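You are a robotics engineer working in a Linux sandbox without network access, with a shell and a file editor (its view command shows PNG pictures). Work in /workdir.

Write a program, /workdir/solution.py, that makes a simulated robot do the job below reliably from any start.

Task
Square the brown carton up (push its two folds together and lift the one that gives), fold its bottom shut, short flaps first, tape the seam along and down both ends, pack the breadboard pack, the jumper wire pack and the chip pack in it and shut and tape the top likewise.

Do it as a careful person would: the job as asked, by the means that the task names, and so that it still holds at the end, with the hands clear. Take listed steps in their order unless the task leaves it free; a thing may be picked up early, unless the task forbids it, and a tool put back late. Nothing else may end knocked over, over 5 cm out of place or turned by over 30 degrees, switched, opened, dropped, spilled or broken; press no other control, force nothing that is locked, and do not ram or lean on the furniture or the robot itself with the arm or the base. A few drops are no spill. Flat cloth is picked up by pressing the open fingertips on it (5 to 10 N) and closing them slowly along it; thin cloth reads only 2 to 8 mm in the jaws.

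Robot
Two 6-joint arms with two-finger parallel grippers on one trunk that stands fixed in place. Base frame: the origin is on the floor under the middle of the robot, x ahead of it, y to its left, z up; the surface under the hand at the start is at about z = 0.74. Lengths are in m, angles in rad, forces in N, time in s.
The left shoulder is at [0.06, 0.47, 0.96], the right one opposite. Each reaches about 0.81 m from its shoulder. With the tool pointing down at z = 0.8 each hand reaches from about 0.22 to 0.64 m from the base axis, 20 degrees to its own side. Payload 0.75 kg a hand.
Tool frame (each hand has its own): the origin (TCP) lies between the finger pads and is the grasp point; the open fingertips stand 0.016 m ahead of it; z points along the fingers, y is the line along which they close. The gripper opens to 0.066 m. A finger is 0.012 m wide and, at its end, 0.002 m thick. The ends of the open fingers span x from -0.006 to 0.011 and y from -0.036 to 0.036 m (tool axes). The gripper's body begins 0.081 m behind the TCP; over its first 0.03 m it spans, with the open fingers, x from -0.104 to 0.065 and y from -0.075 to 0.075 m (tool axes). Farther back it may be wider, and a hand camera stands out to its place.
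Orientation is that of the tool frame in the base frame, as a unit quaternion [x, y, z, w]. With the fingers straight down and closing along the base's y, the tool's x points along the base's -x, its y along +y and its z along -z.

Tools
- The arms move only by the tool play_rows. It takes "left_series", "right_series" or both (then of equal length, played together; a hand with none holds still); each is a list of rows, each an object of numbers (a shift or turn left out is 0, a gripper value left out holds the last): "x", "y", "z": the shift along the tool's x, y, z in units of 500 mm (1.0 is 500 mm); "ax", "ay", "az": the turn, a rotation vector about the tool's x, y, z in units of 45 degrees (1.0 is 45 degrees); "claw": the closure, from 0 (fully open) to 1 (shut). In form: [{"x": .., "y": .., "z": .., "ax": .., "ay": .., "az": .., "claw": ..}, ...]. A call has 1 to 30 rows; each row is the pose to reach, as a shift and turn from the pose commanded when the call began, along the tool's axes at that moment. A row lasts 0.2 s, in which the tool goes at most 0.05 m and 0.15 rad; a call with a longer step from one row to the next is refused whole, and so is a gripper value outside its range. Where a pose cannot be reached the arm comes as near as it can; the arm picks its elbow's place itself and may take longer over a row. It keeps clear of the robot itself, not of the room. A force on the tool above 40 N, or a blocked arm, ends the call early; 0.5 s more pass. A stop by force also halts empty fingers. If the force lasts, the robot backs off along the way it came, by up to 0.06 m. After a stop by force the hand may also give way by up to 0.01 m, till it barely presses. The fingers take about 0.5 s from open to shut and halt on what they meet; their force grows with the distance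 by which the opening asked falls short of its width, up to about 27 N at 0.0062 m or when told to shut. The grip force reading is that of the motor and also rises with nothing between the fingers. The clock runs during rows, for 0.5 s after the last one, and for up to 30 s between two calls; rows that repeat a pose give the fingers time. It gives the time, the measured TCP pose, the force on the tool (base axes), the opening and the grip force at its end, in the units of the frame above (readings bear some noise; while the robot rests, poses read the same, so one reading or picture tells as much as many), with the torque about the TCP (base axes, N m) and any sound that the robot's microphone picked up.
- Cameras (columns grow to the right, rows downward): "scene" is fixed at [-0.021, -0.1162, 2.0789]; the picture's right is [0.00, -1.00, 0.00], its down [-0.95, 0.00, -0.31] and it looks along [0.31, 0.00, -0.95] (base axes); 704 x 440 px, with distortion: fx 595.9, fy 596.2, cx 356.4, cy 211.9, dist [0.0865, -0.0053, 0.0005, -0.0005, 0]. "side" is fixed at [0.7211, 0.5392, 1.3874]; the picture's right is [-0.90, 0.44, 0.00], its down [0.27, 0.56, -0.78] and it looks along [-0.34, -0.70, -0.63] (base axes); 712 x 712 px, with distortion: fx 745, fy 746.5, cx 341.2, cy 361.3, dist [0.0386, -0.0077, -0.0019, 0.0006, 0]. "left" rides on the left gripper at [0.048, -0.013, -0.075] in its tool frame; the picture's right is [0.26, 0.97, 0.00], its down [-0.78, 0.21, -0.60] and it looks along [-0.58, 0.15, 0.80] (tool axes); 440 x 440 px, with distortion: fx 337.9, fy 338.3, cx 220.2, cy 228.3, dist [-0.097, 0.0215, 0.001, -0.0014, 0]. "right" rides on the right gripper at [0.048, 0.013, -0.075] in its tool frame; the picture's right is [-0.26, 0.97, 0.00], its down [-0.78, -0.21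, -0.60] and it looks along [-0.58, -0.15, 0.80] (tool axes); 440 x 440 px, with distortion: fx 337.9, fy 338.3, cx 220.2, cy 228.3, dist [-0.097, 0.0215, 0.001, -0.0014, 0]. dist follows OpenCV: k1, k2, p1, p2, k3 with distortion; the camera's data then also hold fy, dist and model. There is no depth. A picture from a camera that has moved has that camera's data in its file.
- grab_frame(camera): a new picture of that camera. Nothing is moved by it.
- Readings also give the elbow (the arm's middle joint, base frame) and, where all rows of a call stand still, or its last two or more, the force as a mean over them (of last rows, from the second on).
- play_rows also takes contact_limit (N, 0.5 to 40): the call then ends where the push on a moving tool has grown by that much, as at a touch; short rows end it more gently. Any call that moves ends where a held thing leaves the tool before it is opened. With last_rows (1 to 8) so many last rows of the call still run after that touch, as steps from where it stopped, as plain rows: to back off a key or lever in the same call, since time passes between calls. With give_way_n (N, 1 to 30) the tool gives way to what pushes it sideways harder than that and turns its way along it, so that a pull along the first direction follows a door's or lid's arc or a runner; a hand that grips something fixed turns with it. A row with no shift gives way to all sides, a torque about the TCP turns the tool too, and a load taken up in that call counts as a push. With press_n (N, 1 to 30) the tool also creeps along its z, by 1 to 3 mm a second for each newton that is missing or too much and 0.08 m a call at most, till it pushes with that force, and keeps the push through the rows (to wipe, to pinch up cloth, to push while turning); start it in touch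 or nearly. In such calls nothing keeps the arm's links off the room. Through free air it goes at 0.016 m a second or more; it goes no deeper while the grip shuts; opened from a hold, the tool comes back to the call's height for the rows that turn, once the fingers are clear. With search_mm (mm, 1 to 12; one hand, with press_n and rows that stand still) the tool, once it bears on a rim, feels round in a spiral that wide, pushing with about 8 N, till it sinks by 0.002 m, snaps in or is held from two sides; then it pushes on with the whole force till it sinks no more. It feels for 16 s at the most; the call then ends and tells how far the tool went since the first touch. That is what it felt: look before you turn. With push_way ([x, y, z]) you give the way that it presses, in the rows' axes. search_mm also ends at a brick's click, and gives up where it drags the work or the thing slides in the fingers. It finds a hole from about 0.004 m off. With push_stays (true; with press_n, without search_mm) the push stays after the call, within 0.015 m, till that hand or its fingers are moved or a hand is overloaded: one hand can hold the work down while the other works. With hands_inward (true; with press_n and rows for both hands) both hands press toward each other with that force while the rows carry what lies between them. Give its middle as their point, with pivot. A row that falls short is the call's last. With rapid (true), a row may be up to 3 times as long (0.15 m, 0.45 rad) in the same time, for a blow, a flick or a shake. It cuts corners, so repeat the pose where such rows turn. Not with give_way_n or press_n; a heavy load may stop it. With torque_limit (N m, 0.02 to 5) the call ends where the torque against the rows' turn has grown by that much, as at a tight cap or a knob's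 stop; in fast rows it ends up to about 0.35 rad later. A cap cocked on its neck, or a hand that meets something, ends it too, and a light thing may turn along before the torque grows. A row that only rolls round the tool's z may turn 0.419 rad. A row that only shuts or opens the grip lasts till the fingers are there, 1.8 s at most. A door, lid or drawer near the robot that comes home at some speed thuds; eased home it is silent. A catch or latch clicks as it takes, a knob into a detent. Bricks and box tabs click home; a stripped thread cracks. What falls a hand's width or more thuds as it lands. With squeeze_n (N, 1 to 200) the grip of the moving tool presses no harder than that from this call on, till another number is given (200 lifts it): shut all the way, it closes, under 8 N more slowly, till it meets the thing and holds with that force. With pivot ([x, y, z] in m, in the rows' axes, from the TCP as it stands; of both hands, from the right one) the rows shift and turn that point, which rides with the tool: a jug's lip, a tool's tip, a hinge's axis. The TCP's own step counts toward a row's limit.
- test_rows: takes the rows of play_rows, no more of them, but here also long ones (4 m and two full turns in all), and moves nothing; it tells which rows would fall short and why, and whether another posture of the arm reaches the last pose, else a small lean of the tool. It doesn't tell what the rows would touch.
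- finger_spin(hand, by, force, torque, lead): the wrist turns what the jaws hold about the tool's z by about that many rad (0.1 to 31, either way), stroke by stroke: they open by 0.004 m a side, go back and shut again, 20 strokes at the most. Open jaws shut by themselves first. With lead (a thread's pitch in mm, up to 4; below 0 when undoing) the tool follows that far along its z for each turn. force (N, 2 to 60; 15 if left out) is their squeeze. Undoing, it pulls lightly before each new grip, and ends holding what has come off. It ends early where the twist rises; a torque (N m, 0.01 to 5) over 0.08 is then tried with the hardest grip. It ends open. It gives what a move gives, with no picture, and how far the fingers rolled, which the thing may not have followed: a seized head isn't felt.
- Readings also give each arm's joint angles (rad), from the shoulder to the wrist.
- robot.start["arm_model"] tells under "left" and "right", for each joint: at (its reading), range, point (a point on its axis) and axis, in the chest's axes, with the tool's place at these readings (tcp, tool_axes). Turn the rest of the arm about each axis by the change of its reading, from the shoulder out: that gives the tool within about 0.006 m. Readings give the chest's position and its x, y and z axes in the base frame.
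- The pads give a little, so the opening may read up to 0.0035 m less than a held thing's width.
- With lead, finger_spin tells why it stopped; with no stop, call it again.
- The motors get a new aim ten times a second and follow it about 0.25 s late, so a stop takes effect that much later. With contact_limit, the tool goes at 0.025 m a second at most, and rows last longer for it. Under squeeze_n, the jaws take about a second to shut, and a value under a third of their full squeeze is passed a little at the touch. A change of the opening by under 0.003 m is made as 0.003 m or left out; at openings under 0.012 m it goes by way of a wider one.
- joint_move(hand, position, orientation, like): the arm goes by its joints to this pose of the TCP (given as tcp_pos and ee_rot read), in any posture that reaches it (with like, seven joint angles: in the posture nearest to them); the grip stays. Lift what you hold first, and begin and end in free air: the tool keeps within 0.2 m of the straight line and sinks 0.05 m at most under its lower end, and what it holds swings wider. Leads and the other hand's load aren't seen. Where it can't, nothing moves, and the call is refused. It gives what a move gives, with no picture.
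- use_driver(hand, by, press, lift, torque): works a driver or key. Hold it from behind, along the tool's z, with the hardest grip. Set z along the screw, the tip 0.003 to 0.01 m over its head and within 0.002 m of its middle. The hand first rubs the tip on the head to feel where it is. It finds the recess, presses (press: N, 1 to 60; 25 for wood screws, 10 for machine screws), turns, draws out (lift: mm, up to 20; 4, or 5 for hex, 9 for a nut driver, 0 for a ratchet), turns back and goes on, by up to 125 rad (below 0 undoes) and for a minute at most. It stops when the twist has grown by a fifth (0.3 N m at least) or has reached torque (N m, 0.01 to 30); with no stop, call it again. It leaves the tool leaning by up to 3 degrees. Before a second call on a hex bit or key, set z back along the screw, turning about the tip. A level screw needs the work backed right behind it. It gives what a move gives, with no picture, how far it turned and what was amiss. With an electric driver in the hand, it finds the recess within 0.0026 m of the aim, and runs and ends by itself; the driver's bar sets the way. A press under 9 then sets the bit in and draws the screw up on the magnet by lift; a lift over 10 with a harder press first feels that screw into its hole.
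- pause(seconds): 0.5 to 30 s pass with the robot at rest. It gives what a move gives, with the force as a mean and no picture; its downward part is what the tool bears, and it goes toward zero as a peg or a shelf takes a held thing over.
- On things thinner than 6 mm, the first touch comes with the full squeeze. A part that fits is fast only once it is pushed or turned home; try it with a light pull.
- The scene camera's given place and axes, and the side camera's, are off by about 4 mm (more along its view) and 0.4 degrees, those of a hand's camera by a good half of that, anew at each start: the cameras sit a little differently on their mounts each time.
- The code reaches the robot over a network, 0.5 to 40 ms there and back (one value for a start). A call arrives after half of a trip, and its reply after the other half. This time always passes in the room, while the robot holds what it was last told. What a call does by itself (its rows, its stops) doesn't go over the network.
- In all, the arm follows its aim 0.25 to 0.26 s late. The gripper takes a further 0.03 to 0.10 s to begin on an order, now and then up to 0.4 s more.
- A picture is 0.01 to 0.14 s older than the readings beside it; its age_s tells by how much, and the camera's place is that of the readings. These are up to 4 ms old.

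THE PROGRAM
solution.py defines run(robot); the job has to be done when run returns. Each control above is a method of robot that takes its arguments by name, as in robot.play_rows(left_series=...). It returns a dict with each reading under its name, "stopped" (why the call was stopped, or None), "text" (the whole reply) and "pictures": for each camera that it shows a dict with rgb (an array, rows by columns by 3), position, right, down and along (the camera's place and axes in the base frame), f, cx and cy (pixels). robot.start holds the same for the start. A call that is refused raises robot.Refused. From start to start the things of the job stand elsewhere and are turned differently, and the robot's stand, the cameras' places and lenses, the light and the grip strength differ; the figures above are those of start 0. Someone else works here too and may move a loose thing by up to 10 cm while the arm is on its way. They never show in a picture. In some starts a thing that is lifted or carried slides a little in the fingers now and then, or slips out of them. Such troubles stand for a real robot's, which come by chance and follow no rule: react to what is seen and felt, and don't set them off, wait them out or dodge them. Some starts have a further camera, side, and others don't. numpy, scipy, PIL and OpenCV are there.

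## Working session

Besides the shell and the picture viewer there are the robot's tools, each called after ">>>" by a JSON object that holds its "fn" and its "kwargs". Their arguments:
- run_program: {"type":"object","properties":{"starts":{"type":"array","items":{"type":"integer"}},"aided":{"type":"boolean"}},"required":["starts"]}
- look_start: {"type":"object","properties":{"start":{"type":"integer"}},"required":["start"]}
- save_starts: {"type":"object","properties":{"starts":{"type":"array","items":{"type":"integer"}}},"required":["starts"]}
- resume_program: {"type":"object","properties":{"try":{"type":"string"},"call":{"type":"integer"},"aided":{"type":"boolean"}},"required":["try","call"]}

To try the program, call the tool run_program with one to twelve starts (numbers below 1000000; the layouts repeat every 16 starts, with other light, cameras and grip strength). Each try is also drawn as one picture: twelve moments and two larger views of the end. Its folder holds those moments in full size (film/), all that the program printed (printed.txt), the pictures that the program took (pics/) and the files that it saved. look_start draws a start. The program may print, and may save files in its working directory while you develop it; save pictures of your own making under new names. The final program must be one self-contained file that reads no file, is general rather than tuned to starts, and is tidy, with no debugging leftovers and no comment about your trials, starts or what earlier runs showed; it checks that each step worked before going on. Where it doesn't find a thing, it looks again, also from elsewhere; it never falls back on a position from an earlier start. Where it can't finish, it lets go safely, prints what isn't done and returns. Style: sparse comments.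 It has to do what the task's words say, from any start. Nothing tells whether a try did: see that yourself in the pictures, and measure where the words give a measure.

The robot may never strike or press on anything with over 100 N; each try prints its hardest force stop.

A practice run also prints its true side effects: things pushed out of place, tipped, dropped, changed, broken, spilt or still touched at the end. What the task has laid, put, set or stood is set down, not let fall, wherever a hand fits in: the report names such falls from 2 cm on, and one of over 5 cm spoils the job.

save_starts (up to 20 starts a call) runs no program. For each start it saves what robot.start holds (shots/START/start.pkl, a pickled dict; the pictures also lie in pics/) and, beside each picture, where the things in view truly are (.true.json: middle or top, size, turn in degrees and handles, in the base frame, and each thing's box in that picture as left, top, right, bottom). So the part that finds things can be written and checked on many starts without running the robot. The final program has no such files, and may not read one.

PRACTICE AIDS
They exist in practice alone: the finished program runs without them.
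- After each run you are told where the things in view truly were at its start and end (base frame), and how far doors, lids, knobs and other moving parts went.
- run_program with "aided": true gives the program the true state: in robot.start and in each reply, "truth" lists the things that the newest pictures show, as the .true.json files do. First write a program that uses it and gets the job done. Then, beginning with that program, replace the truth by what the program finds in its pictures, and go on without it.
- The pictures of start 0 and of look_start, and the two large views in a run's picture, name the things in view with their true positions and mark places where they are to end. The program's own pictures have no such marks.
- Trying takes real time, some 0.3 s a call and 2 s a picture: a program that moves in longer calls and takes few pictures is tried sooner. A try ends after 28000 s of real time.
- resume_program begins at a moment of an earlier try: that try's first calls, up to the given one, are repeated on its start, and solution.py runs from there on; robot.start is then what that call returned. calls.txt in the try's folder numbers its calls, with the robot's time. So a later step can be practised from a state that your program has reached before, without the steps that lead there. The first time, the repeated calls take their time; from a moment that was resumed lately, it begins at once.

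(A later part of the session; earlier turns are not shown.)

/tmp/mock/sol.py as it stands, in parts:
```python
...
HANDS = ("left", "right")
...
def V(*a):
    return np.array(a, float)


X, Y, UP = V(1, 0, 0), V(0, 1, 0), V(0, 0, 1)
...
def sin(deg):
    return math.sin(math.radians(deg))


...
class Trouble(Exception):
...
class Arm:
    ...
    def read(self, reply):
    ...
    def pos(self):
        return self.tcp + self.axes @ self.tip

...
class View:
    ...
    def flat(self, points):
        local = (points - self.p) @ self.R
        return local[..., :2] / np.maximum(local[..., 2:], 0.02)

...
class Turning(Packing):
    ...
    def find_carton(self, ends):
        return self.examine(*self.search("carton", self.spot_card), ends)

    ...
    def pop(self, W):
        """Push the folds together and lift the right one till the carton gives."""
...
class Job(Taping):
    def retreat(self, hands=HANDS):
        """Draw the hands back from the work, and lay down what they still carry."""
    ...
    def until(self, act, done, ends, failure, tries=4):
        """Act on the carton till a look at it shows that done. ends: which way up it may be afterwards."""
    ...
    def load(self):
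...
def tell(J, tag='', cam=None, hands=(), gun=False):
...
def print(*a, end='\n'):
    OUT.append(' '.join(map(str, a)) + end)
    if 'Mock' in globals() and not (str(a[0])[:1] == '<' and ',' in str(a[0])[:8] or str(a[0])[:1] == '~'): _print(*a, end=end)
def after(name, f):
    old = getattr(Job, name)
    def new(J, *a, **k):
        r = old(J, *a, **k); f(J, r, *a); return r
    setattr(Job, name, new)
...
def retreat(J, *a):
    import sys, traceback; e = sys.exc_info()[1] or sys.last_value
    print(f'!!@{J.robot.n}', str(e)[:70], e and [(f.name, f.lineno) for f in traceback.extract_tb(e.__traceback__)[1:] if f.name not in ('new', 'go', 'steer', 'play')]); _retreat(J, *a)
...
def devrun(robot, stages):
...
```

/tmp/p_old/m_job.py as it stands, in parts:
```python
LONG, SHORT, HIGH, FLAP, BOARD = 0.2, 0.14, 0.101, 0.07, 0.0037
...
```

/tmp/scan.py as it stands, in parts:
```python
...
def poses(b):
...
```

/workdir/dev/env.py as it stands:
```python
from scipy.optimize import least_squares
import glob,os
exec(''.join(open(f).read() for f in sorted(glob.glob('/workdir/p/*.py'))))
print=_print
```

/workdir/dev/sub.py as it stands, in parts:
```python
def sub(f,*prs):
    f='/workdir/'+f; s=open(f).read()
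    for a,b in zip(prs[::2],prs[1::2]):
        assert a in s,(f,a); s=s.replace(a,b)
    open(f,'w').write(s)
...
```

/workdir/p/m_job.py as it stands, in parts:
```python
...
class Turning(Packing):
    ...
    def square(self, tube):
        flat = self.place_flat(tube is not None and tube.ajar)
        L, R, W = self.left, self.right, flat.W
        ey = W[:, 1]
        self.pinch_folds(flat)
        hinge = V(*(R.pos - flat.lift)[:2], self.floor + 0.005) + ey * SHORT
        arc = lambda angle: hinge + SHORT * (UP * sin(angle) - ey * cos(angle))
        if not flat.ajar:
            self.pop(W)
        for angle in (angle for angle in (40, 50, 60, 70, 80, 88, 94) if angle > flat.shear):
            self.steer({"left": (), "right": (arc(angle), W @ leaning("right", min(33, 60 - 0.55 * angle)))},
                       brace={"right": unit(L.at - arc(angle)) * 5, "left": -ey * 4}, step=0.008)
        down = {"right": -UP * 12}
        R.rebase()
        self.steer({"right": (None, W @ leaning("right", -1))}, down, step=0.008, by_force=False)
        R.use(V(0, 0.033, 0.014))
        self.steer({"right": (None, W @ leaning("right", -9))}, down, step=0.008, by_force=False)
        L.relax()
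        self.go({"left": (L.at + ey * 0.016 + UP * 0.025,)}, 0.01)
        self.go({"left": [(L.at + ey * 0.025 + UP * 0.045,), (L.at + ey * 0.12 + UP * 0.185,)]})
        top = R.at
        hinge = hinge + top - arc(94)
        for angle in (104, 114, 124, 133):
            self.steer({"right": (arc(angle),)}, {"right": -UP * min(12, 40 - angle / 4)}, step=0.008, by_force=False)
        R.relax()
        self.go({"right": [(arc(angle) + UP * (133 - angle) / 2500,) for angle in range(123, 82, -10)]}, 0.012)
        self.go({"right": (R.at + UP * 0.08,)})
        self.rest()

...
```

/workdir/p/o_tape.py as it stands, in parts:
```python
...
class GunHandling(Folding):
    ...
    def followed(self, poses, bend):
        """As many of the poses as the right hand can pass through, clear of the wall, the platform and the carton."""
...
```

```bash
cd /workdir && cat p/o_tape.py | sed -n 1,190p; python3 - <<'E'
import pickle,numpy as np
np.set_printoptions(precision=3,suppress=True)
L=pickle.load(open('runs/114_start82/log.pkl','rb'))
for e in L:
    if e[0]=='move' and (334<e[3]<341 or 357<e[3]<367):
        r=e[2]; print(e[3],r['right_tcp_pos'],r['right_contact_force'],r['right_torque'],r['right_joint angles'],e[4]['right'][0],e[4]['right'][1][:,2],r['right_width'])
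E
```

```text
# Handling the tape gun

GUN_TOOL = Ry(-38) @ DOWN
ROLLER = NOSE + V(0.0843, 0.027, -0.026)
GUN_WEIGHT, GUN_HIGH = UP * 4.5, (V(0.38, -0.42, 1.06), Rz(20) @ GUN_TOOL)
GUN_AT, GUN_TURN_AT = Gun(0.46, -0.46, 10), Gun(0.45, -0.45, 25)


def off_ground(points, room):
    return (points[:, 2] > np.where(points[:, 0] < 0.195, PLATFORM, TABLE) + room).all()


class GunHandling(Folding):
    gun_home, gun_taken, gun_missed = None, False, False

    def close_look(self, x, y, z):
        for q in self.vantages("right", V(np.clip(x, 0.3, 0.55), max(y, -0.5), z), (0.3, 0.26))[:1]:
            self.peer("right", q)
        return self.look("right")

    def find_gun(self):
        """The gun, or None unless two views agree on how it rests."""
        with suppress(Unseen):
            gun = self.search("tape gun", self.spot_gun, ["right"])
            closer, agree = gun.refitted([self.close_look(*gun.c - gun.W[:, 0] * 0.04)], 0.005)
            if agree > (60 if gun.apart(closer)[0] < 0.006 else 150):
                return closer
            self.rest(["right"])

    def followed(self, poses, bend):
        """As many of the poses as the right hand can pass through, clear of the wall, the platform and the carton."""
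        R, last = self.right, None
        for k, (p, axes) in enumerate(poses):
            q, points = R.posture(p, axes, bend), p + HAND_POINTS @ axes.T
            body = points[HAND_POINTS[:, 2] < -0.05]
            easy = R.margin(q) > 0.06 and q[2] > 0.5 and abs(q[3]) < 2.2 and abs(q[4]) > 0.22
            clear = p[0] > (0.25 if p[2] < 0.9 else 0.2) and body[:, 1].min() > self.table_edge - 0.015 and off_ground(body, 0.01)
            if not (easy and clear) or k and np.abs(q - last).max() >= 0.8 or self.carton.holds(points, 0.01).any():
                return poses[:k]
            last = q
        return poses

    def over_gun(self, gun, height):
        """The hand pitches up as far as needed to keep the wrist from going straight."""
        p, R = gun.grip()
        for pitch in np.arange(0, 1 + 400 * height):
            q = self.right.posture(p + UP * height, R @ Ry(-pitch))
            if q is None or q[4] > 0.35:
                break
        return p + UP * height, R @ Ry(-pitch)

    def can_take(self, gun):
        return len(self.followed([self.over_gun(gun, height) for height in (0.045, 0.03, 0.012, 0)], -1)) == 4

    def gun_spot(self):
        return self.gun_home if self.gun_home and self.can_take(self.gun_home) else GUN_AT

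    def shut_on_gun(self, gun):
        self.go({"right": (None, None, 1)}, hold=5)
        self.gun_missed = not 0.018 < self.right.width < (0.05 if gun.tilt else 0.036)
        if self.gun_missed:
            raise Trouble("the fingers missed the tape gun")
        self.gun_home = self.gun_home or gun

    def lay_out_gun(self, goal, good):
        """However the gun has come to rest, work it toward the goal till it lies as is good."""
        for _ in range(9):
            gun = self.find_gun() or self.find_gun()
            if gun is None or gun.on_edge and self.gun_missed:
                self.gun_missed = False
                self.nudge_gun()
            elif gun.tilt == 180 and gun.near(GUN_TURN_AT):
                self.turn_gun(gun)
            elif gun.tilt:
                self.move_gun(gun, GUN_TURN_AT)
            elif good(gun):
                return gun
            else:
                self.move_gun(gun, goal)
        raise Trouble("the tape gun does not lie as it should")

    def take_gun(self):
        gun = self.lay_out_gun(self.gun_spot(), self.can_take)
        self.swing({"right": GUN_HIGH})
        self.swing({"right": (*self.over_gun(gun, 0.045), 0)}, bend=-1)
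        again, agree = gun.refitted([self.look(), self.look("right")])
        if agree < 30 or gun.apart(again)[0] > 0.006:
            raise Trouble("the tape gun has been moved")
        self.steer({"right": self.over_gun(gun, 0.012)})
        self.steer({"right": self.over_gun(gun, 0)}, step=0.006)
        self.settle(["right"], 0.001)
        self.shut_on_gun(gun)
        self.gun_taken, self.gun_width, self.roller = True, self.right.width, ROLLER
        self.steer({"right": self.over_gun(gun, 0.045)}, brace={"right": GUN_WEIGHT})
        self.swing({"right": GUN_HIGH})

    def holds_gun(self):
        self.gun_taken &= self.right.width > 0.004
        return self.gun_taken

    def return_gun(self):
        R, spot = self.right, self.gun_spot()
        R.use(np.zeros(3))
        self.swing({"right": GUN_HIGH})
        self.swing({"right": self.over_gun(spot, 0.045)}, bend=-1)
        for height in (0.035, 0.025, 0.016, 0.008, 0.001):
            self.steer({"right": self.over_gun(spot, height)}, brace={"right": GUN_WEIGHT})
            if R.push[2] < -8:
                break
        R.relax()
        self.gun_taken = False
        self.go({"right": (None, None, 0)}, hold=3)
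        self.go({"right": self.over_gun(spot, 0.055)})
        self.rest(["right"])

    def move_gun(self, gun, goal):
        """Draw the gun toward the goal, as far as one grasp allows. One that stands on edge is tipped over on the way."""
        if abs(gun.apart(goal)[1]) > 60:
            goal = GUN_AT
        ways, on_edge = [], gun.on_edge
        leans = product((0, 15, -15), (-gun.tilt / 2, gun.tilt / 2)) if on_edge else [(lean, lean) for lean in (0, 15, -15, 30, -30)]
        for (first, last), pitch, spin, bend in product(leans, (-10, 10, -38, -55), (0, 180), (1, -1)):
            poses = [gun.toward(goal, part).grip(0.105 + 0.03 * on_edge, pitch, first + (last - first) * part ** 3, spin)
                     for part in np.linspace(0, 1, 13)]
            p, R = poses[0]
            ways.append((self.followed([(p + UP * 0.04 - R[:, 2] * 0.04, R), (p + UP * 0.04, R)] + poses, bend), bend))
        poses, bend = max(ways, key=lambda way: len(way[0]))
        if len(poses) < 5:
            return self.nudge_gun()
        self.swing({"right": (*poses[0], 0.25)}, bend=bend)
        for pose in poses[1:3]:
            self.steer({"right": pose}, step=0.01)
        self.shut_on_gun(gun)
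        self.go({"right": [(p + UP * (0.002 + 0.01 * on_edge), R) for p, R in poses[3:]]}, 0.012)
        self.steer({"right": ()})
        self.go({"right": (None, None, 0.25)}, hold=3)
        self.go({"right": (self.right.at + UP * 0.04,)}, 0.015)
        self.rest(["right"])

    def turn_gun(self, gun):
        """Lift the gun by its tail till it hangs, spin it round, and lay it down nose first."""
        (tail, R), ahead = gun.grip(0.165, 0, 0, 180), gun.W[:, 0]
        arc = lambda angle: tail + 0.28 * (UP * sin(angle) + ahead * (1 - cos(angle)))
        self.swing({"right": (tail + UP * 0.05, R, 0.25)})
        self.steer({"right": (tail + UP * 0.012,)})
        self.steer({"right": (tail,)}, step=0.006)
        self.shut_on_gun(gun)
        self.go({"right": [(arc(20),), (arc(40),), (arc(55),), (arc(55) + UP * 0.08,)]}, 0.015)
        self.swing({"right": (self.right.at, gun.W @ DOWN)})
        self.go({"right": (None, gun.W @ Ry(-45) @ DOWN)})
        self.go({"right": [(arc(angle), gun.W @ Ry(-0.8 * angle) @ DOWN) for angle in (55, 40, 20, 2)]}, 0.015)
        self.go({"right": (None, None, 0.25)}, hold=3)
        self.go({"right": (tail + UP * 0.08,)})
        self.rest(["right"])

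    def nudge_gun(self):
        """Feel along the line of sight for the gun's roll, press on it and draw it aside, so that it falls flat."""
        self.rest(["right"])
        found = self.search("tape gun", self.spot_roll, ["right"])
        roll, ray, handle = self.spot_roll(self.close_look(*found[0])) or found
        toward, across = capped((GUN_AT.c - roll) * (1, 1, 0) / 0.1, 1), np.cross(UP, handle)
        aside = unit(toward + across * np.copysign(1, across @ toward))
        line = [roll + UP * 0.03 + ray * (z - roll[2] - 0.03) / ray[2] for z in np.arange(1.04, 0.765, -0.02)]
        passed = lambda R, way: self.followed([(p - R[:, 2] * 0.016, R) for p in way], 1)
        turns = product((0, -15, -30, -45, 15), (-10, -30, 10), (0, 90, -90, 45, -45))
        R = max((Rx(lean) @ Ry(pitch) @ DOWN @ Rz(spin) for lean, pitch, spin in turns), key=lambda R: len(passed(R, line)))
        last = len(passed(R, line)) - 1
        if last < 4:
            raise Trouble("the tape gun is out of reach")
        first = 6 * (last > 8)
        self.right.use(V(0, 0, 0.016))
        self.swing({"right": (line[0], R, 1)})
        self.steer({"right": (line[first],)})
        self.feel(["right"], ray, 4.0, np.linalg.norm(line[last] - line[first]), 0.005)
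        way = [self.right.pos + aside * 0.02 * k for k in range(5)]
        for p in way[:len(passed(R, way))]:
            self.steer({"right": (p,)}, {"right": -UP * 8}, step=0.008, by_force=False)
        self.right.relax()
        self.go({"right": (V(*self.right.at[:2], 1.04),)})
        self.rest(["right"])


# Taping

WALL, TAPE_AT = ENDS + ROLLER_RADIUS, V(0.34, -0.135, 38)


class Taping(GunHandling):
335 [0.3587, -0.6243, 0.84] [0.7, 0.7, 1.2] [-0.06, 0.07, -0.01] [-0.333, 0.037, 0.0, 2.498, -1.134, 0.269, 0.367] [ 0.359 -0.629  0.84 ] [ 0.33  -0.405 -0.853] 0.0496
336 [0.3718, -0.6389, 0.8039] [-1.6, -0.2, 0.9] [0.0, 0.01, 0.02] [-0.372, 0.208, 0.0, 2.449, -1.592, 0.225, 0.813] [ 0.373 -0.646  0.806] [ 0.33  -0.405 -0.853] 0.0496
337 [0.3648, -0.6389, 0.7657] [-1.5, 1.8, 4.7] [0.02, 0.11, -0.01] [-0.377, 0.344, 0.0, 2.454, -2.04, 0.257, 1.269] [ 0.373 -0.646  0.766] [ 0.33  -0.405 -0.853] 0.0492
338 [0.3677, -0.6393, 0.7731] [0.9, -0.8, -1.1] [0.1, 0.03, -0.01] [-0.374, 0.319, 0.0, 2.452, -1.986, 0.25, 1.229] [ 0.371 -0.646  0.77 ] [ 0.325 -0.405 -0.855] 0.0659
339 [0.3733, -0.6394, 0.8214] [0.4, -0.6, -1.6] [0.05, -0.04, 0.06] [-0.372, 0.148, 0.0, 2.447, -1.386, 0.227, 0.599] [ 0.371 -0.646  0.815] [ 0.325 -0.405 -0.855] 0.0659
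340 [0.3735, -0.6422, 0.8733] [0.0, -0.2, -2.1] [-0.02, -0.07, 0.05] [-0.374, -0.021, 0.0, 2.414, -0.817, 0.323, 0.0] [ 0.371 -0.646  0.865] [ 0.325 -0.405 -0.855] 0.0659
358 [0.3593, -0.6245, 0.8395] [-0.3, 0.1, 0.8] [0.01, 0.01, -0.07] [-0.332, 0.04, 0.0, 2.498, -1.147, 0.272, 0.384] [ 0.359 -0.629  0.84 ] [ 0.33  -0.405 -0.853] 0.05
359 [0.3715, -0.639, 0.8043] [-1.9, 1.7, 1.0] [0.01, -0.01, 0.0] [-0.37, 0.206, 0.0, 2.447, -1.573, 0.227, 0.792] [ 0.373 -0.646  0.806] [ 0.33  -0.405 -0.853] 0.05
360 [0.3658, -0.6388, 0.7652] [-17.8, 10.9, 26.6] [0.66, 0.87, 0.05] [-0.377, 0.347, 0.0, 2.454, -2.094, 0.258, 1.318] [ 0.373 -0.646  0.766] [ 0.33  -0.405 -0.853] 0.0503
361 [0.368, -0.6407, 0.7638] [-2.7, 0.8, 6.0] [0.34, 0.27, 0.08] [-0.379, 0.358, 0.0, 2.445, -2.101, 0.262, 1.328] [ 0.373 -0.646  0.766] [ 0.33  -0.405 -0.853] 0.0329
362 [0.3469, -0.5387, 0.7676] [-3.9, -2.7, 12.1] [0.5, -0.03, 0.18] [0.072, 0.309, 0.0, 2.541, -1.515, 0.461, 1.349] [ 0.349 -0.54   0.768] [ 0.259 -0.453 -0.853] 0.0289
363 [0.3458, -0.5379, 0.767] [1.0, -3.3, 14.1] [0.56, -0.11, -0.05] [0.073, 0.311, 0.0, 2.543, -1.513, 0.461, 1.368] [ 0.349 -0.54   0.768] [ 0.259 -0.453 -0.853] 0.0289
364 [0.3439, -0.5373, 0.7656] [3.6, -4.9, 10.1] [0.03, 0.01, 0.0] [0.077, 0.314, 0.0, 2.545, -1.51, 0.461, 1.346] [ 0.349 -0.54   0.768] [ 0.259 -0.453 -0.853] 0.0477
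365 [0.343, -0.5313, 0.8034] [1.9, -0.3, -1.4] [0.02, -0.05, 0.06] [0.093, 0.145, 0.0, 2.553, -1.197, 0.487, 0.99] [ 0.349 -0.54   0.808] [ 0.259 -0.453 -0.853] 0.05
366 [0.242, -0.4496, 1.0621] [-0.1, -0.1, -0.5] [-0.01, -0.04, 0.0] [0.115, -0.614, 0.0, 2.112, -0.003, 1.604, 0.161] [ 0.24 -0.45  1.06] [ 0.  0. -1.] 0.0659
```

```bash
cd /workdir && python3 - <<'E'
exec(open('dev/sub.py').read())
sub('p/o_tape.py','''            p, R = poses[0]
            ways.append((self.followed([(p + UP * 0.04''','''            poses = [(p + UP * 0.01 * abs(sin(first)), R) for p, R in poses]
            p, R = poses[0]
            ways.append((self.followed([(p + UP * 0.04''')
E
grep -A4 "== square" runs/114_start103/dev.txt | cut -c1-200
cat > dev/x8.py <<'E'
def again(J):
    J.retreat(); J.carton = J.find_carton(['side'])
    old = Job.go; st = {'n': 0}
    def go(J, ways, *a, **k):
        if list(ways) == ['left'] and a[:1] == (0.01,) and not st['n']:
            st['n'] = 1; tell(J, 'cut', 'scene', HANDS); raise Trouble('test cut')
        return old(J, ways, *a, **k)
    Job.go = go
    after('pinch_folds', lambda J, *a: tell(J, 'pinch', 'scene', HANDS))
    J.until(J.square, lambda tube: tube.shear > 65, ["side"], "the carton does not open", 4)
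def run(robot): devrun(robot, [('again', again)])
E
N=$(grep -o "<pop@[0-9]*" runs/114_start103/dev.txt | head -1 | cut -d@ -f2); ./mk dev/x8.py 114.103 $((N+2)) again
```

```text
== square 107
drag 2 116
<pop@148> lw=29 | 337,-45,742 y-88 t0 | L 333,54,748 e -0,-1,1 P 0,-13,0 | R 344,-269,815 e 0,0,0 P 0,13,-1 
[side] 344,-73 y-1 s82  T err 0,0,-0 <@172> lw=82 | 344,-73,742 y-91 t0 
== stand 172
resume 114_start103 150
```

>>> {"fn": "resume_program", "kwargs": {"try": "114_start103", "call": 150, "aided": true}}

```text
start 103: the program ran to its end; ended at 514 s after 295 calls; force stops 4, the hardest at 42 N; side effects: none; picture: runs/115_start103/film.png
truly, at the start (base frame, m): brown carton middle [0.362, -0.149, 0.742], turned -113.0 degrees; breadboard pack middle [0.525, -0.008, 0.75], turned -11.0 degrees; brown carton inside top [0.321, -0.132, 0.813], turned -113.0 degrees; jumper wire pack middle [0.411, 0.019, 0.753], turned -162.0 degrees; chip pack middle [0.388, 0.096, 0.752], turned 8.0 degrees; brown carton back wall middle [0.306, -0.278, 0.751], turned to 178.0 degrees (shut 90.0, open 0.0); brown carton back top flap middle [0.386, -0.312, 0.751], turned to 0.0 degrees (shut 90.0, open 0.0); brown carton back bottom flap middle [0.227, -0.244, 0.751], turned to 0.0 degrees (shut 90.0, open 0.0); brown carton left wall middle [0.374, -0.122, 0.748], turned to 2.0 degrees (shut 90.0, open 0.0); brown carton front top flap middle [0.441, -0.184, 0.742], turned to 0.0 degrees (shut 90.0, open 0.0); brown carton left top flap middle [0.45, -0.154, 0.748], turned to 0.0 degrees (shut 90.0, open 0.0); brown carton front bottom flap middle [0.283, -0.115, 0.742], turned to 0.0 degrees (shut 90.0, open 0.0); brown carton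 left bottom flap middle [0.298, -0.089, 0.748], turned to 0.0 degrees (shut 90.0, open 0.0); red tape gun middle [0.499, -0.485, 0.769], turned 15.0 degrees
truly, at the end (base frame, m): brown carton middle [0.354, -0.011, 0.742], turned -90.0 degrees; breadboard pack middle [0.376, 0.562, 0.81], turned 0.0 degrees; brown carton inside top [0.309, -0.011, 0.813], turned -90.0 degrees; jumper wire pack middle [0.375, 0.476, 0.813], turned 180.0 degrees; chip pack middle [0.375, 0.392, 0.812], turned 0.0 degrees; brown carton left bottom flap middle [0.272, 0.02, 0.751], turned to 0.0 degrees (shut 90.0, open 0.0); red tape gun middle [0.499, -0.485, 0.769], turned 15.0 degrees; brown carton left wall middle [0.354, 0.019, 0.751], turned to 4.4 degrees (shut 90.0, open 0.0); brown carton right bottom flap middle [0.27, -0.181, 0.747], turned to -0.0 degrees (shut 90.0, open 0.0); red meter lead middle [0.57, 0.358, 0.806]; brown carton front bottom flap middle [0.267, -0.011, 0.742], turned to 0.1 degrees (shut 90.0, open 0.0); brown carton right wall middle [0.353, -0.181, 0.747], turned to 4.4 degrees (shut 90.0, open 0.0); brown carton back bottom flap middle [0.266, -0.15, 0.756], turned to 0.1 degrees (shut 90.0, open 0.0); black meter lead middle [0.577, 0.356, 0.806]; brown carton back wall middle [0.353, -0.151, 0.756], turned to 175.6 degrees (shut 90.0, open 0.0); brown carton left top flap middle [0.436, 0.019, 0.751], turned to 0.0 degrees (shut 90.0, open 0.0)
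truly, parts that move: brown carton back wall turns from 90 (shut) to 0 (open) degrees: 178 at the start, 128.4 to 178 on the way, 175.6 at the end; brown carton back top flap turns from 90 (shut) to 0 (open) degrees: 0 at the start, 0 to 0.1 on the way, 0.1 at the end; brown carton back bottom flap turns from 90 (shut) to 0 (open) degrees: 0 at the start, 0 to 0.1 on the way, 0.1 at the end; brown carton left wall turns from 90 (shut) to 0 (open) degrees: 2 at the start, 2 to 51.6 on the way, 4.4 at the end; brown carton front top flap turns from 90 (shut) to 0 (open) degrees: 0 at the start, 0 to 0.1 on the way, 0.1 at the end; brown carton left top flap turns from 90 (shut) to 0 (open) degrees: 0 at the start, 0 to 0 on the way, 0 at the end; brown carton front bottom flap turns from 90 (shut) to 0 (open) degrees: 0 at the start, 0 to 0.2 on the way, 0.1 at the end; brown carton left bottom flap turns from 90 (shut) to 0 (open) degrees: 0 at the start, 0 to 0 on the way, 0 at the end
!!@150 None None
!!@227 a move was stopped: stopped in row 4 (right hand): the force on the to [('square', 1249)]
!!@294 a move was stopped: stopped in row 3 (right hand): the force on the to [('square', 1249)]
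!!@361 a move was stopped: stopped in row 4 (right hand): the force on the to [('square', 1249)]
!!@428 a move was stopped: stopped in row 2 (right hand): the force on the to [('square', 1249)]
EXC Trouble('the carton does not open') [('again', 2018), ('until', 1790)] call 445
```

```bash
cd /workdir && cut -c1-220 runs/115_start103/dev.txt
```

```text
== again 150
!!@150 None None
[side] 335,-57 y3 s13  T err 0,-1,0 <@168> lw=12 | 335,-56,742 y-87 t0 
[side] 335,-57 y3 s14  T err 0,-1,0 <@174> lw=12 | 335,-56,742 y-87 t0 
drag 2 182
[side] 338,-44 y3 s7  T err 0,-1,-0 <@188> lw=5 | 338,-43,742 y-87 t0 
<pinch@216> lw=16 | 339,-43,742 y-87 t0 | L 336,56,747 e 2,1,-0 P -2,-8,-1 | R 351,-257,755 e 2,19,1 P -1,10,-3 
<pop@221> lw=27 | 338,-41,742 y-87 t0 | L 335,58,747 e -1,2,-0 P 1,-12,3 | R 349,-245,779 e 0,0,0 P -1,11,-2 
STOP@227 stopped in row 4 (right hand): the force on the tool passed its limit 
Trying again: a move was stopped: stopped in row 4 (right hand): the force on the tool passed its limit at 42 N (the readings are from after the stop); the commanded pose is now the measured one.
!!@227 a move was stopped: stopped in row 4 (right hand): the force on the to [('square', 1249)]
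[side] 344,-12 y5 s7  T err 1,-1,0 <@244> lw=6 | 343,-11,742 y-85 t0 
drag 2 253
<pinch@282> lw=16 | 344,-44,742 y-91 t0 | L 346,54,747 e 1,1,-0 P 1,-8,-1 | R 339,-259,754 e -0,18,-0 P 1,7,-2 
<pop@287> lw=27 | 345,-43,742 y-92 t0 | L 347,55,747 e 1,1,0 P -2,-11,3 | R 340,-247,780 e 0,0,0 P 0,12,-2 
STOP@294 stopped in row 3 (right hand): the force on the tool passed its limit 
Trying again: a move was stopped: stopped in row 3 (right hand): the force on the tool passed its limit at 42 N (the readings are from after the stop); the commanded pose is now the measured one.
!!@294 a move was stopped: stopped in row 3 (right hand): the force on the to [('square', 1249)]
[side] 355,-20 y1 s5  T err 0,0,-0 <@311> lw=5 | 355,-20,742 y-89 t0 
drag 2 320
<pinch@349> lw=16 | 346,-38,742 y-92 t0 | L 349,60,747 e 2,1,-0 P 1,-9,-1 | R 340,-252,755 e 3,19,1 P 1,8,-3 
<pop@355> lw=28 | 346,-37,742 y-92 t0 | L 348,62,747 e -0,1,-0 P -1,-10,5 | R 340,-241,781 e 0,0,0 P 0,12,-2 
STOP@361 stopped in row 4 (right hand): the force on the tool passed its limit 
Trying again: a move was stopped: stopped in row 4 (right hand): the force on the tool passed its limit at 40 N (the readings are from after the stop); the commanded pose is now the measured one.
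!!@361 a move was stopped: stopped in row 4 (right hand): the force on the to [('square', 1249)]
[side] 357,-10 y1 s6  T err 0,-0,0 <@378> lw=5 | 357,-10,742 y-89 t0 
drag 2 387
<pinch@416> lw=15 | 344,-39,742 y-92 t0 | L 347,60,747 e 1,1,-0 P -0,-9,2 | R 338,-253,754 e 2,19,0 P 1,9,-2 
<pop@421> lw=28 | 343,-39,742 y-92 t0 | L 346,60,747 e -1,1,-0 P 0,-12,0 | R 338,-242,781 e 0,0,0 P -1,14,-4 
STOP@428 stopped in row 2 (right hand): the force on the tool passed its limit 
Trying again: a move was stopped: stopped in row 2 (right hand): the force on the tool passed its limit at 40 N (the readings are from after the stop); the commanded pose is now the measured one.
!!@428 a move was stopped: stopped in row 2 (right hand): the force on the to [('square', 1249)]
[side] 354,-12 y-0 s5  T err 0,-1,-0 <@445> lw=4 | 354,-11,742 y-90 t0 
EXC Trouble('the carton does not open') [('again', 2018), ('until', 1790)] call 445
```

```bash
cd /workdir && cat > dev/span.py <<'E'
import pickle,glob,re,numpy as np
exec(open('/workdir/dev/env.py').read())
import io
class U(pickle.Unpickler):
    def persistent_load(s,n): return globals()[n]
for d in sorted(glob.glob('runs/0[89]*_start*')+glob.glob('runs/1*_start*')):
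    try: t=open(d+'/dev.txt').read(); M=pickle.load(open(d+'/marks.pkl','rb')); L=pickle.load(open(d+'/log.pkl','rb'))
    except Exception: continue
    for n in map(int,re.findall(r'<pop@(\d+)',t)):
        try:
            S=[U(io.BytesIO(M[str(k)][1])).load()['arm'] for k in range(n-30,n+1) if str(k) in M]
        except Exception as e: print(d,e); continue
        k=[i for i,a in enumerate(S) if np.linalg.norm(a['right'].press)>12.4][0]-1
        a=S[k]; print(d[5:],n,'span %.1f'%(np.linalg.norm((a['left'].pos-a['right'].pos)[:2])*1e3), 'after pop L dy %.1f'%((S[-1]['left'].pos-a['left'].pos)[1]*1e3))
E
python3 dev/span.py
```

```text
083_start33 187 span 339.1 after pop L dy 0.2
083_start34 146 span 340.6 after pop L dy -0.8
083_start35 151 span 338.9 after pop L dy -0.1
083_start36 145 span 341.5 after pop L dy -0.8
083_start45 165 span 338.6 after pop L dy -0.8
083_start46 145 span 338.0 after pop L dy 0.0
085_start37 145 span 338.2 after pop L dy 0.1
085_start38 159 span 341.4 after pop L dy -0.6
085_start39 151 span 288.9 after pop L dy 1.7
085_start39 214 span 339.3 after pop L dy -0.4
085_start40 155 span 340.7 after pop L dy -1.2
085_start41 148 span 341.0 after pop L dy 0.2
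085_start42 150 span 341.9 after pop L dy -0.1
087_start43 144 span 339.5 after pop L dy 0.1
087_start44 156 span 339.9 after pop L dy 0.9
087_start47 156 span 339.7 after pop L dy 0.4
087_start48 159 span 340.9 after pop L dy 0.1
087_start49 167 span 338.8 after pop L dy -2.2
087_start50 146 span 341.2 after pop L dy -0.5
088_start51 144 span 339.2 after pop L dy 0.1
088_start52 146 span 340.7 after pop L dy 2.0
088_start53 140 span 339.9 after pop L dy 0.4
088_start54 171 span 341.5 after pop L dy 0.1
088_start55 146 span 339.5 after pop L dy -1.5
088_start56 184 span 340.3 after pop L dy -1.2
103_start72 168 span 340.1 after pop L dy 0.6
108_start82 144 span 340.1 after pop L dy -1.2
114_start103 148 span 339.9 after pop L dy -1.1
114_start82 143 span 339.9 after pop L dy -0.1
114_start93 163 span 339.3 after pop L dy 1.2
115_start103 221 span 313.1 after pop L dy 2.3
115_start103 287 span 313.5 after pop L dy 1.0
115_start103 355 span 312.9 after pop L dy 1.2
115_start103 421 span 313.0 after pop L dy 0.7
```

```bash
cd /workdir && python3 - <<'E'
exec(open('dev/sub.py').read())
sub('p/m_job.py','''        hinge = V(*(R.pos - flat.lift)[:2], self.floor + 0.005) + ey * SHORT
''','''        hinge = V(*R.pos[:2], self.floor + 0.005) + ey * ((L.pos - R.pos) @ ey - LONG)
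''')
E
./mk dev/x8.py 114.103 150 again
```

```text
resume 114_start103 150
```

>>> {"fn": "resume_program", "kwargs": {"try": "114_start103", "call": 150, "aided": true}}

```text
start 103: the program ran to its end; ended at 513 s after 301 calls; force stops 3, the hardest at 42 N; side effects: none; picture: runs/116_start103/film.png
truly, at the start (base frame, m): brown carton middle [0.362, -0.149, 0.742], turned -113.0 degrees; breadboard pack middle [0.525, -0.008, 0.75], turned -11.0 degrees; brown carton inside top [0.321, -0.132, 0.813], turned -113.0 degrees; jumper wire pack middle [0.411, 0.019, 0.753], turned -162.0 degrees; chip pack middle [0.388, 0.096, 0.752], turned 8.0 degrees; brown carton back wall middle [0.306, -0.278, 0.751], turned to 178.0 degrees (shut 90.0, open 0.0); brown carton back top flap middle [0.386, -0.312, 0.751], turned to 0.0 degrees (shut 90.0, open 0.0); brown carton back bottom flap middle [0.227, -0.244, 0.751], turned to 0.0 degrees (shut 90.0, open 0.0); brown carton left wall middle [0.374, -0.122, 0.748], turned to 2.0 degrees (shut 90.0, open 0.0); brown carton front top flap middle [0.441, -0.184, 0.742], turned to 0.0 degrees (shut 90.0, open 0.0); brown carton left top flap middle [0.45, -0.154, 0.748], turned to 0.0 degrees (shut 90.0, open 0.0); brown carton front bottom flap middle [0.283, -0.115, 0.742], turned to 0.0 degrees (shut 90.0, open 0.0); brown carton left bottom flap middle [0.298, -0.089, 0.748], turned to 0.0 degrees (shut 90.0, open 0.0); red tape gun middle [0.499, -0.485, 0.769], turned 15.0 degrees
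truly, at the end (base frame, m): brown carton middle [0.359, -0.047, 0.742], turned -92.0 degrees; brown carton inside top [0.314, -0.046, 0.813], turned -92.0 degrees; jumper wire pack middle [0.375, 0.476, 0.813], turned 180.0 degrees; chip pack middle [0.375, 0.392, 0.812], turned 0.0 degrees; brown carton right bottom flap middle [0.271, -0.214, 0.747], turned to 0.0 degrees (shut 90.0, open 0.0); brown carton back bottom flap middle [0.268, -0.184, 0.757], turned to 0.1 degrees (shut 90.0, open 0.0); brown carton right wall middle [0.353, -0.217, 0.747], turned to 4.5 degrees (shut 90.0, open 0.0); red tape gun middle [0.499, -0.485, 0.769], turned 15.0 degrees; brown carton back wall middle [0.354, -0.187, 0.757], turned to 175.5 degrees (shut 90.0, open 0.0); brown carton left bottom flap middle [0.277, -0.014, 0.751], turned to 0.0 degrees (shut 90.0, open 0.0); red meter lead middle [0.57, 0.358, 0.806]; black meter lead middle [0.577, 0.356, 0.806]; brown carton left wall middle [0.36, -0.017, 0.751], turned to 4.5 degrees (shut 90.0, open 0.0); brown carton back top flap middle [0.44, -0.19, 0.757], turned to 0.1 degrees (shut 90.0, open 0.0); brown carton front bottom flap middle [0.273, -0.044, 0.742], turned to 0.1 degrees (shut 90.0, open 0.0)
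truly, parts that move: brown carton back wall turns from 90 (shut) to 0 (open) degrees: 178 at the start, 128.4 to 178 on the way, 175.5 at the end; brown carton back top flap turns from 90 (shut) to 0 (open) degrees: 0 at the start, 0 to 0.1 on the way, 0.1 at the end; brown carton back bottom flap turns from 90 (shut) to 0 (open) degrees: 0 at the start, 0 to 0.1 on the way, 0.1 at the end; brown carton left wall turns from 90 (shut) to 0 (open) degrees: 2 at the start, 2 to 51.6 on the way, 4.5 at the end; brown carton front top flap turns from 90 (shut) to 0 (open) degrees: 0 at the start, 0 to 0.5 on the way, 0.3 at the end; brown carton left top flap turns from 90 (shut) to 0 (open) degrees: 0 at the start, 0 to 0 on the way, 0 at the end; brown carton front bottom flap turns from 90 (shut) to 0 (open) degrees: 0 at the start, -0.1 to 0.2 on the way, 0.1 at the end; brown carton left bottom flap turns from 90 (shut) to 0 (open) degrees: 0 at the start, 0 to 0 on the way, 0 at the end
!!@150 None None
!!@228 a move was stopped: stopped in row 3 (right hand): the force on the to [('square', 1249)]
!!@295 a move was stopped: stopped in row 3 (right hand): the force on the to [('square', 1249)]
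!!@366 test cut [('square', 1257)]
!!@434 a move was stopped: stopped in row 3 (right hand): the force on the to [('square', 1253)]
EXC Trouble('the carton does not open') [('again', 2018), ('until', 1790)] call 451
```

```bash
cd /workdir && cut -c1-220 runs/116_start103/dev.txt
```

```text
== again 150
!!@150 None None
[side] 335,-57 y3 s13  T err 0,-1,0 <@168> lw=12 | 335,-56,742 y-87 t0 
[side] 335,-57 y3 s13  T err 0,-1,0 <@174> lw=12 | 335,-56,742 y-87 t0 
drag 2 182
[side] 346,-43 y-1 s6  T err 1,-1,-0 <@188> lw=5 | 345,-42,742 y-91 t0 
<pinch@216> lw=16 | 344,-41,742 y-90 t0 | L 348,58,747 e 0,2,0 P -1,-6,-0 | R 344,-255,754 e 3,20,0 P -0,8,-2 
<pop@221> lw=27 | 344,-40,742 y-91 t0 | L 349,59,747 e 1,1,-0 P 2,-12,1 | R 342,-244,780 e 0,0,0 P 0,10,-2 
STOP@228 stopped in row 3 (right hand): the force on the tool passed its limit 
Trying again: a move was stopped: stopped in row 3 (right hand): the force on the tool passed its limit at 40 N (the readings are from after the stop); the commanded pose is now the measured one.
!!@228 a move was stopped: stopped in row 3 (right hand): the force on the to [('square', 1249)]
[side] 356,-43 y0 s6  T err 1,-1,0 <@245> lw=6 | 355,-42,742 y-90 t0 
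drag 2 254
<pinch@283> lw=16 | 343,-40,742 y-91 t0 | L 346,58,747 e 3,1,0 P 1,-10,-1 | R 340,-255,753 e 3,19,-0 P 1,10,-2 
<pop@288> lw=28 | 342,-42,742 y-92 t0 | L 345,57,747 e -0,-1,-0 P -4,-9,1 | R 338,-245,781 e 0,0,0 P 0,10,-1 
STOP@295 stopped in row 3 (right hand): the force on the tool passed its limit 
Trying again: a move was stopped: stopped in row 3 (right hand): the force on the tool passed its limit at 42 N (the readings are from after the stop); the commanded pose is now the measured one.
!!@295 a move was stopped: stopped in row 3 (right hand): the force on the to [('square', 1249)]
[side] 355,-46 y0 s6  T err 0,-0,0 <@312> lw=5 | 355,-46,742 y-90 t0 
drag 2 321
<pinch@354> lw=7 | 344,-7,744 y-91 t1 | L 344,54,757 e -0,-2,1 P -2,-1,-4 | R 340,-235,754 e -0,34,-0 P -2,2,3 
<pop@356> lw=4 | 345,2,747 y-92 t3 | L 345,51,758 e 1,-3,2 P 1,-6,-4 | R 339,-227,757 e 0,0,0 P 2,5,-1 
<cut@366> lw=4 | 344,3,742 y-92 t0 | L 344,52,758 e 0,0,0 P 1,-1,-0 | R 340,-73,871 e -0,-4,-16 P 2,2,-0 
Trying again: test cut.
!!@366 test cut [('square', 1257)]
[side] 344,3 y-2 s5  T err 0,-0,0 <@383> lw=4 | 344,3,742 y-92 t0 
drag 2 392
<pinch@420> lw=16 | 346,-42,742 y-92 t0 | L 349,56,747 e -0,0,-0 P 0,-6,-5 | R 339,-257,754 e 2,18,0 P 2,10,-3 
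<pop@426> lw=28 | 344,-44,742 y-92 t0 | L 347,55,747 e -1,-1,0 P -1,-9,2 | R 337,-247,781 e 0,0,0 P 0,10,-1 
STOP@434 stopped in row 3 (right hand): the force on the tool passed its limit 
Trying again: a move was stopped: stopped in row 3 (right hand): the force on the tool passed its limit at 41 N (the readings are from after the stop); the commanded pose is now the measured one.
!!@434 a move was stopped: stopped in row 3 (right hand): the force on the to [('square', 1253)]
[side] 359,-47 y-2 s5  T err 0,-0,0 <@451> lw=4 | 359,-47,742 y-92 t0 
EXC Trouble('the carton does not open') [('again', 2018), ('until', 1790)] call 451
```

```bash
cd /workdir && python3 - <<'E'
import pickle,numpy as np
np.set_printoptions(precision=3,suppress=True)
for run,lo,hi in (('116_start103',208,229),('114_start103',141,157)):
  L=pickle.load(open(f'runs/{run}/log.pkl','rb'))
  for e in L:
    if e[0]=='move' and lo<=e[3]<=hi:
        r=e[2]; T={t['name'][13:]:t for t in r.get('truth',[])}
        f=lambda v,k=1e3:','.join('%d'%round(x*k) for x in v)
        print(e[3],'R',f(r['right_tcp_pos']),'at',f(e[4]['right'][0]),'F',f(r['right_contact_force'],1),'| L',f(r['left_tcp_pos']),'F',f(r['left_contact_force'],1),'|',T.get('left wall',{}).get('now'),T.get('',{}).get('centre'),T.get('',{}).get('tilt'))
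E
ls runs/116_start103/film
```

```text
208 R 343,-255,784 at 341,-282,754 F -3,-2,1 | L 347,66,756 F 0,2,0 | 8.9 [0.375, 0.392, 0.812] 0
209 R 344,-250,783 at 341,-281,754 F -1,-2,1 | L 346,67,755 F 4,-1,1 | 11.1 [0.375, 0.392, 0.812] 0
210 R 344,-245,782 at 341,-280,754 F -2,-2,1 | L 347,70,754 F 0,0,-1 | 12.1 [0.375, 0.392, 0.812] 0
211 R 344,-242,782 at 341,-279,754 F -1,-2,1 | L 351,70,755 F -1,2,-1 | 12.9 [0.375, 0.392, 0.812] 0
212 R 345,-239,783 at 341,-278,754 F -2,-3,1 | L 351,70,756 F 2,1,0 | 14.8 [0.375, 0.392, 0.812] 0
213 R 346,-235,783 at 341,-277,754 F -2,-4,1 | L 351,70,755 F 1,1,0 | 15.9 [0.375, 0.392, 0.812] 0
214 R 347,-234,783 at 341,-276,754 F -2,-5,2 | L 350,71,755 F 2,1,0 | 15.9 [0.375, 0.392, 0.812] 0
215 R 348,-233,783 at 341,-275,754 F 0,-8,2 | L 350,72,755 F 1,6,0 | 15.8 [0.375, 0.392, 0.812] 0
217 R 343,-232,782 at 341,-275,754 F 1,-9,2 | L 350,73,755 F 1,6,2 | 15.3 [0.375, 0.392, 0.812] 0
218 R 346,-228,792 at 341,-274,761 F 0,-12,1 | L 351,74,755 F 1,9,-3 | 20.0 [0.375, 0.392, 0.812] 0
219 R 346,-228,797 at 341,-274,768 F 0,-10,0 | L 351,73,755 F 0,10,-2 | 21.8 [0.375, 0.392, 0.812] 0
220 R 345,-226,802 at 341,-274,775 F -1,-12,1 | L 350,73,755 F 0,13,-3 | 24.2 [0.375, 0.392, 0.812] 0
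221 R 345,-223,808 at 341,-273,782 F 0,-10,2 | L 351,73,755 F -2,12,-1 | 27.2 [0.375, 0.392, 0.812] 0
222 R 343,-221,869 at 344,-249,841 F 0,1,-2 | L 346,67,756 F -2,2,2 | 23.0 [0.375, 0.392, 0.812] 0
223 R 346,-209,887 at 345,-232,858 F -1,1,-3 | L 347,70,754 F 0,0,1 | 23.2 [0.375, 0.392, 0.812] 0
224 R 346,-189,896 at 345,-212,872 F -1,-2,0 | L 348,72,753 F 2,-1,-1 | 26.0 [0.375, 0.392, 0.812] 0
225 R 345,-166,905 at 346,-190,882 F -2,-2,1 | L 350,72,754 F 1,-1,-2 | 26.1 [0.375, 0.392, 0.812] 0
226 R 355,-146,915 at 346,-166,889 F -3,-11,10 | L 358,80,753 F 2,5,-4 | 23.8 [0.375, 0.392, 0.812] 0
227 R 358,-119,932 at 346,-147,891 F -5,-17,27 | L 359,82,753 F 2,13,-10 | 32.5 [0.375, 0.392, 0.812] 0
228 R 359,-102,942 at 347,-132,891 F 1,-1,5 | L 359,83,753 F -2,1,3 | 37.0 [0.375, 0.392, 0.812] 0
229 R 361,-102,993 at 360,-129,970 F 0,1,-2 | L 359,83,753 F -1,1,1 | 23.1 [0.375, 0.392, 0.812] 0
141 R 345,-260,797 at 343,-281,768 F 2,-11,-2 | L 335,71,755 F -2,14,4 | 8.2 [0.499, -0.485, 0.769] 0
142 R 345,-259,803 at 343,-280,775 F 0,-14,-1 | L 335,71,755 F -3,16,4 | 10.7 [0.499, -0.485, 0.769] 0
143 R 345,-258,811 at 343,-280,782 F 1,-14,0 | L 336,70,756 F -2,15,2 | 14.2 [0.499, -0.485, 0.769] 0
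144 R 345,-257,818 at 343,-279,789 F 0,-11,-2 | L 335,69,756 F 0,12,0 | 17.4 [0.499, -0.485, 0.769] 0
145 R 343,-254,826 at 343,-278,796 F 0,-11,0 | L 335,71,754 F 1,8,7 | 20.3 [0.499, -0.485, 0.769] 0
146 R 343,-252,831 at 343,-277,803 F -1,-13,1 | L 335,71,754 F 1,10,4 | 22.5 [0.499, -0.485, 0.769] 0
147 R 344,-249,838 at 343,-276,810 F 1,-11,1 | L 335,71,755 F 0,13,2 | 25.9 [0.499, -0.485, 0.769] 0
148 R 345,-247,844 at 343,-275,816 F 0,-13,1 | L 334,70,756 F 0,13,0 | 29.0 [0.499, -0.485, 0.769] 0
149 R 345,-230,869 at 343,-252,841 F 1,-4,-2 | L 334,70,755 F 0,6,0 | 40.7 [0.499, -0.485, 0.769] 0
150 R 342,-211,887 at 343,-234,858 F 1,-3,-2 | L 335,71,754 F -1,6,1 | 51.6 [0.499, -0.485, 0.769] 0
151 R 342,-190,898 at 342,-214,872 F -1,-4,0 | L 334,70,754 F -1,3,-1 | 61.6 [0.499, -0.485, 0.769] 0
152 R 340,-167,905 at 342,-192,882 F -2,-4,0 | L 333,68,756 F -1,1,-1 | 72.9 [0.375, 0.392, 0.812] 0
153 R 340,-142,907 at 341,-169,889 F -2,-3,0 | L 334,69,755 F 2,0,-3 | 82.5 [0.375, 0.392, 0.812] 0
154 R 343,-130,905 at 341,-149,891 F -2,-8,1 | L 338,75,753 F 0,5,1 | 83.8 [0.375, 0.392, 0.812] 0
155 R 350,-120,903 at 340,-135,891 F -2,-14,2 | L 345,80,754 F 0,13,-1 | 91.1 [0.375, 0.392, 0.812] 0
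156 R 350,-118,902 at 350,-148,889 F -3,-7,16 | L 345,78,755 F 1,8,-2 | 96.7 [0.375, 0.392, 0.812] 0
157 R 350,-116,907 at 348,-82,886 F -3,-6,17 | L 344,76,755 F 1,6,-2 | 96.2 [0.375, 0.392, 0.812] 0
00_204s.png
01_228s.png
02_254s.png
03_276s.png
04_309s.png
05_341s.png
06_369s.png
07_389s.png
08_426s.png
09_445s.png
10_505s.png
11_513s.png
```

```bash
cd /workdir && python3 - <<'E'
import pickle,numpy as np
np.set_printoptions(precision=3,suppress=True)
for run,lo,hi in (('116_start103',323,338),('116_start103',256,268),('114_start103',119,129)):
  L=pickle.load(open(f'runs/{run}/log.pkl','rb'))
  for e in L:
    if e[0]=='move' and lo<=e[3]<=hi:
        r=e[2]; T={t['name']:t for t in r.get('truth',[])}
        f=lambda v,k=1e3:','.join('%d'%round(x*k) for x in v)
        print(e[3],'L',f(r['left_tcp_pos']),'at',f(e[4]['left'][0]),'F',f(r['left_contact_force'],1),'T',r['left_torque'],'|',T.get('brown carton',{}).get('centre'))
E
```

```text
323 L 346,87,818 at 345,75,810 F 0,-1,1 T [0.01, 0.01, -0.05] | [0.343, -0.042, 0.742]
325 L 348,88,766 at 345,75,757 F -2,2,1 T [-0.03, 0.04, -0.1] | [0.343, -0.042, 0.742]
326 L 346,90,764 at 345,75,757 F 2,-1,0 T [0.02, 0.06, -0.06] | [0.343, -0.042, 0.742]
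327 L 346,89,762 at 345,75,754 F 0,0,2 T [0.24, 0.03, -0.07] | [0.343, -0.042, 0.742]
328 L 345,88,761 at 345,75,751 F -1,0,6 T [0.57, 0.04, -0.09] | [0.343, -0.042, 0.742]
329 L 345,88,760 at 345,75,751 F -2,0,5 T [0.53, -0.01, -0.08] | [0.343, -0.042, 0.742]
330 L 345,87,760 at 345,75,751 F -1,0,4 T [0.44, 0.02, -0.11] | [0.343, -0.042, 0.742]
331 L 343,88,760 at 345,75,756 F 2,-4,-2 T [0.15, -0.05, -0.01] | [0.343, -0.042, 0.742]
332 L 344,89,762 at 345,75,756 F 3,-3,-2 T [0.07, -0.11, -0.04] | [0.343, -0.042, 0.742]
333 L 344,89,763 at 345,75,756 F 1,-2,-2 T [0.11, -0.05, 0.03] | [0.343, -0.042, 0.742]
334 L 350,86,767 at 344,71,756 F -2,2,1 T [-0.05, 0.05, 0.01] | [0.343, -0.042, 0.742]
335 L 348,82,766 at 344,67,756 F -1,2,1 T [-0.02, 0.07, -0.07] | [0.343, -0.042, 0.742]
336 L 348,78,764 at 344,63,756 F -2,2,2 T [-0.01, 0.02, 0.01] | [0.343, -0.042, 0.742]
337 L 347,75,764 at 344,59,756 F -1,1,2 T [0.06, -0.06, 0.02] | [0.343, -0.042, 0.742]
338 L 345,68,764 at 344,56,756 F -2,1,1 T [-0.02, -0.06, 0.04] | [0.343, -0.042, 0.742]
256 L 343,89,818 at 343,76,810 F 1,0,1 T [-0.01, 0.07, -0.07] | [0.342, -0.04, 0.742]
258 L 347,91,766 at 343,76,757 F -1,2,2 T [-0.04, 0.03, -0.07] | [0.342, -0.04, 0.742]
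259 L 347,90,764 at 343,76,757 F 1,0,1 T [0.05, -0.05, 0.03] | [0.342, -0.04, 0.742]
260 L 345,89,762 at 343,76,754 F -2,0,5 T [0.51, -0.09, 0.0] | [0.342, -0.04, 0.742]
261 L 344,88,761 at 343,76,751 F -1,-1,5 T [0.53, 0.01, -0.05] | [0.342, -0.04, 0.742]
262 L 344,87,757 at 343,76,748 F -1,-3,3 T [0.32, 0.01, -0.1] | [0.342, -0.04, 0.742]
263 L 343,87,753 at 343,76,745 F -2,2,2 T [0.06, 0.05, -0.06] | [0.342, -0.04, 0.742]
264 L 343,87,752 at 343,76,742 F -3,2,5 T [-0.03, 0.03, -0.07] | [0.342, -0.04, 0.742]
265 L 344,87,751 at 343,76,739 F -6,9,15 T [0.06, 0.13, -0.11] | [0.342, -0.04, 0.742]
266 L 342,87,752 at 343,76,747 F 3,-6,-5 T [-0.19, 0.03, -0.09] | [0.342, -0.04, 0.742]
267 L 339,88,753 at 343,76,747 F 4,-10,-7 T [-0.14, 0.06, -0.29] | [0.342, -0.04, 0.742]
268 L 339,88,754 at 343,76,747 F 4,-12,-9 T [-0.27, 0.17, -0.4] | [0.342, -0.04, 0.742]
120 L 334,90,765 at 334,75,757 F -2,2,1 T [-0.05, 0.02, -0.07] | [0.338, -0.042, 0.742]
121 L 336,90,764 at 334,75,757 F -1,2,1 T [0.02, -0.04, 0.06] | [0.338, -0.042, 0.742]
122 L 336,89,762 at 334,75,754 F -2,1,3 T [0.14, -0.05, 0.01] | [0.338, -0.042, 0.742]
123 L 336,88,760 at 334,75,751 F -2,0,6 T [0.51, -0.05, 0.01] | [0.338, -0.042, 0.742]
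124 L 335,87,757 at 334,75,748 F -1,-2,3 T [0.28, 0.07, -0.13] | [0.338, -0.042, 0.742]
125 L 335,87,753 at 334,75,745 F -1,1,2 T [0.05, 0.04, -0.02] | [0.338, -0.042, 0.742]
126 L 335,88,751 at 334,75,742 F -3,3,5 T [0.03, 0.01, -0.07] | [0.338, -0.042, 0.742]
127 L 335,87,751 at 334,75,739 F -8,10,16 T [-0.02, 0.33, -0.27] | [0.338, -0.042, 0.742]
128 L 334,88,752 at 334,75,747 F 5,-9,-5 T [-0.41, 0.04, -0.16] | [0.338, -0.042, 0.742]
129 L 332,88,754 at 334,75,747 F 5,-9,-7 T [-0.17, 0.22, -0.48] | [0.338, -0.042, 0.742]
```

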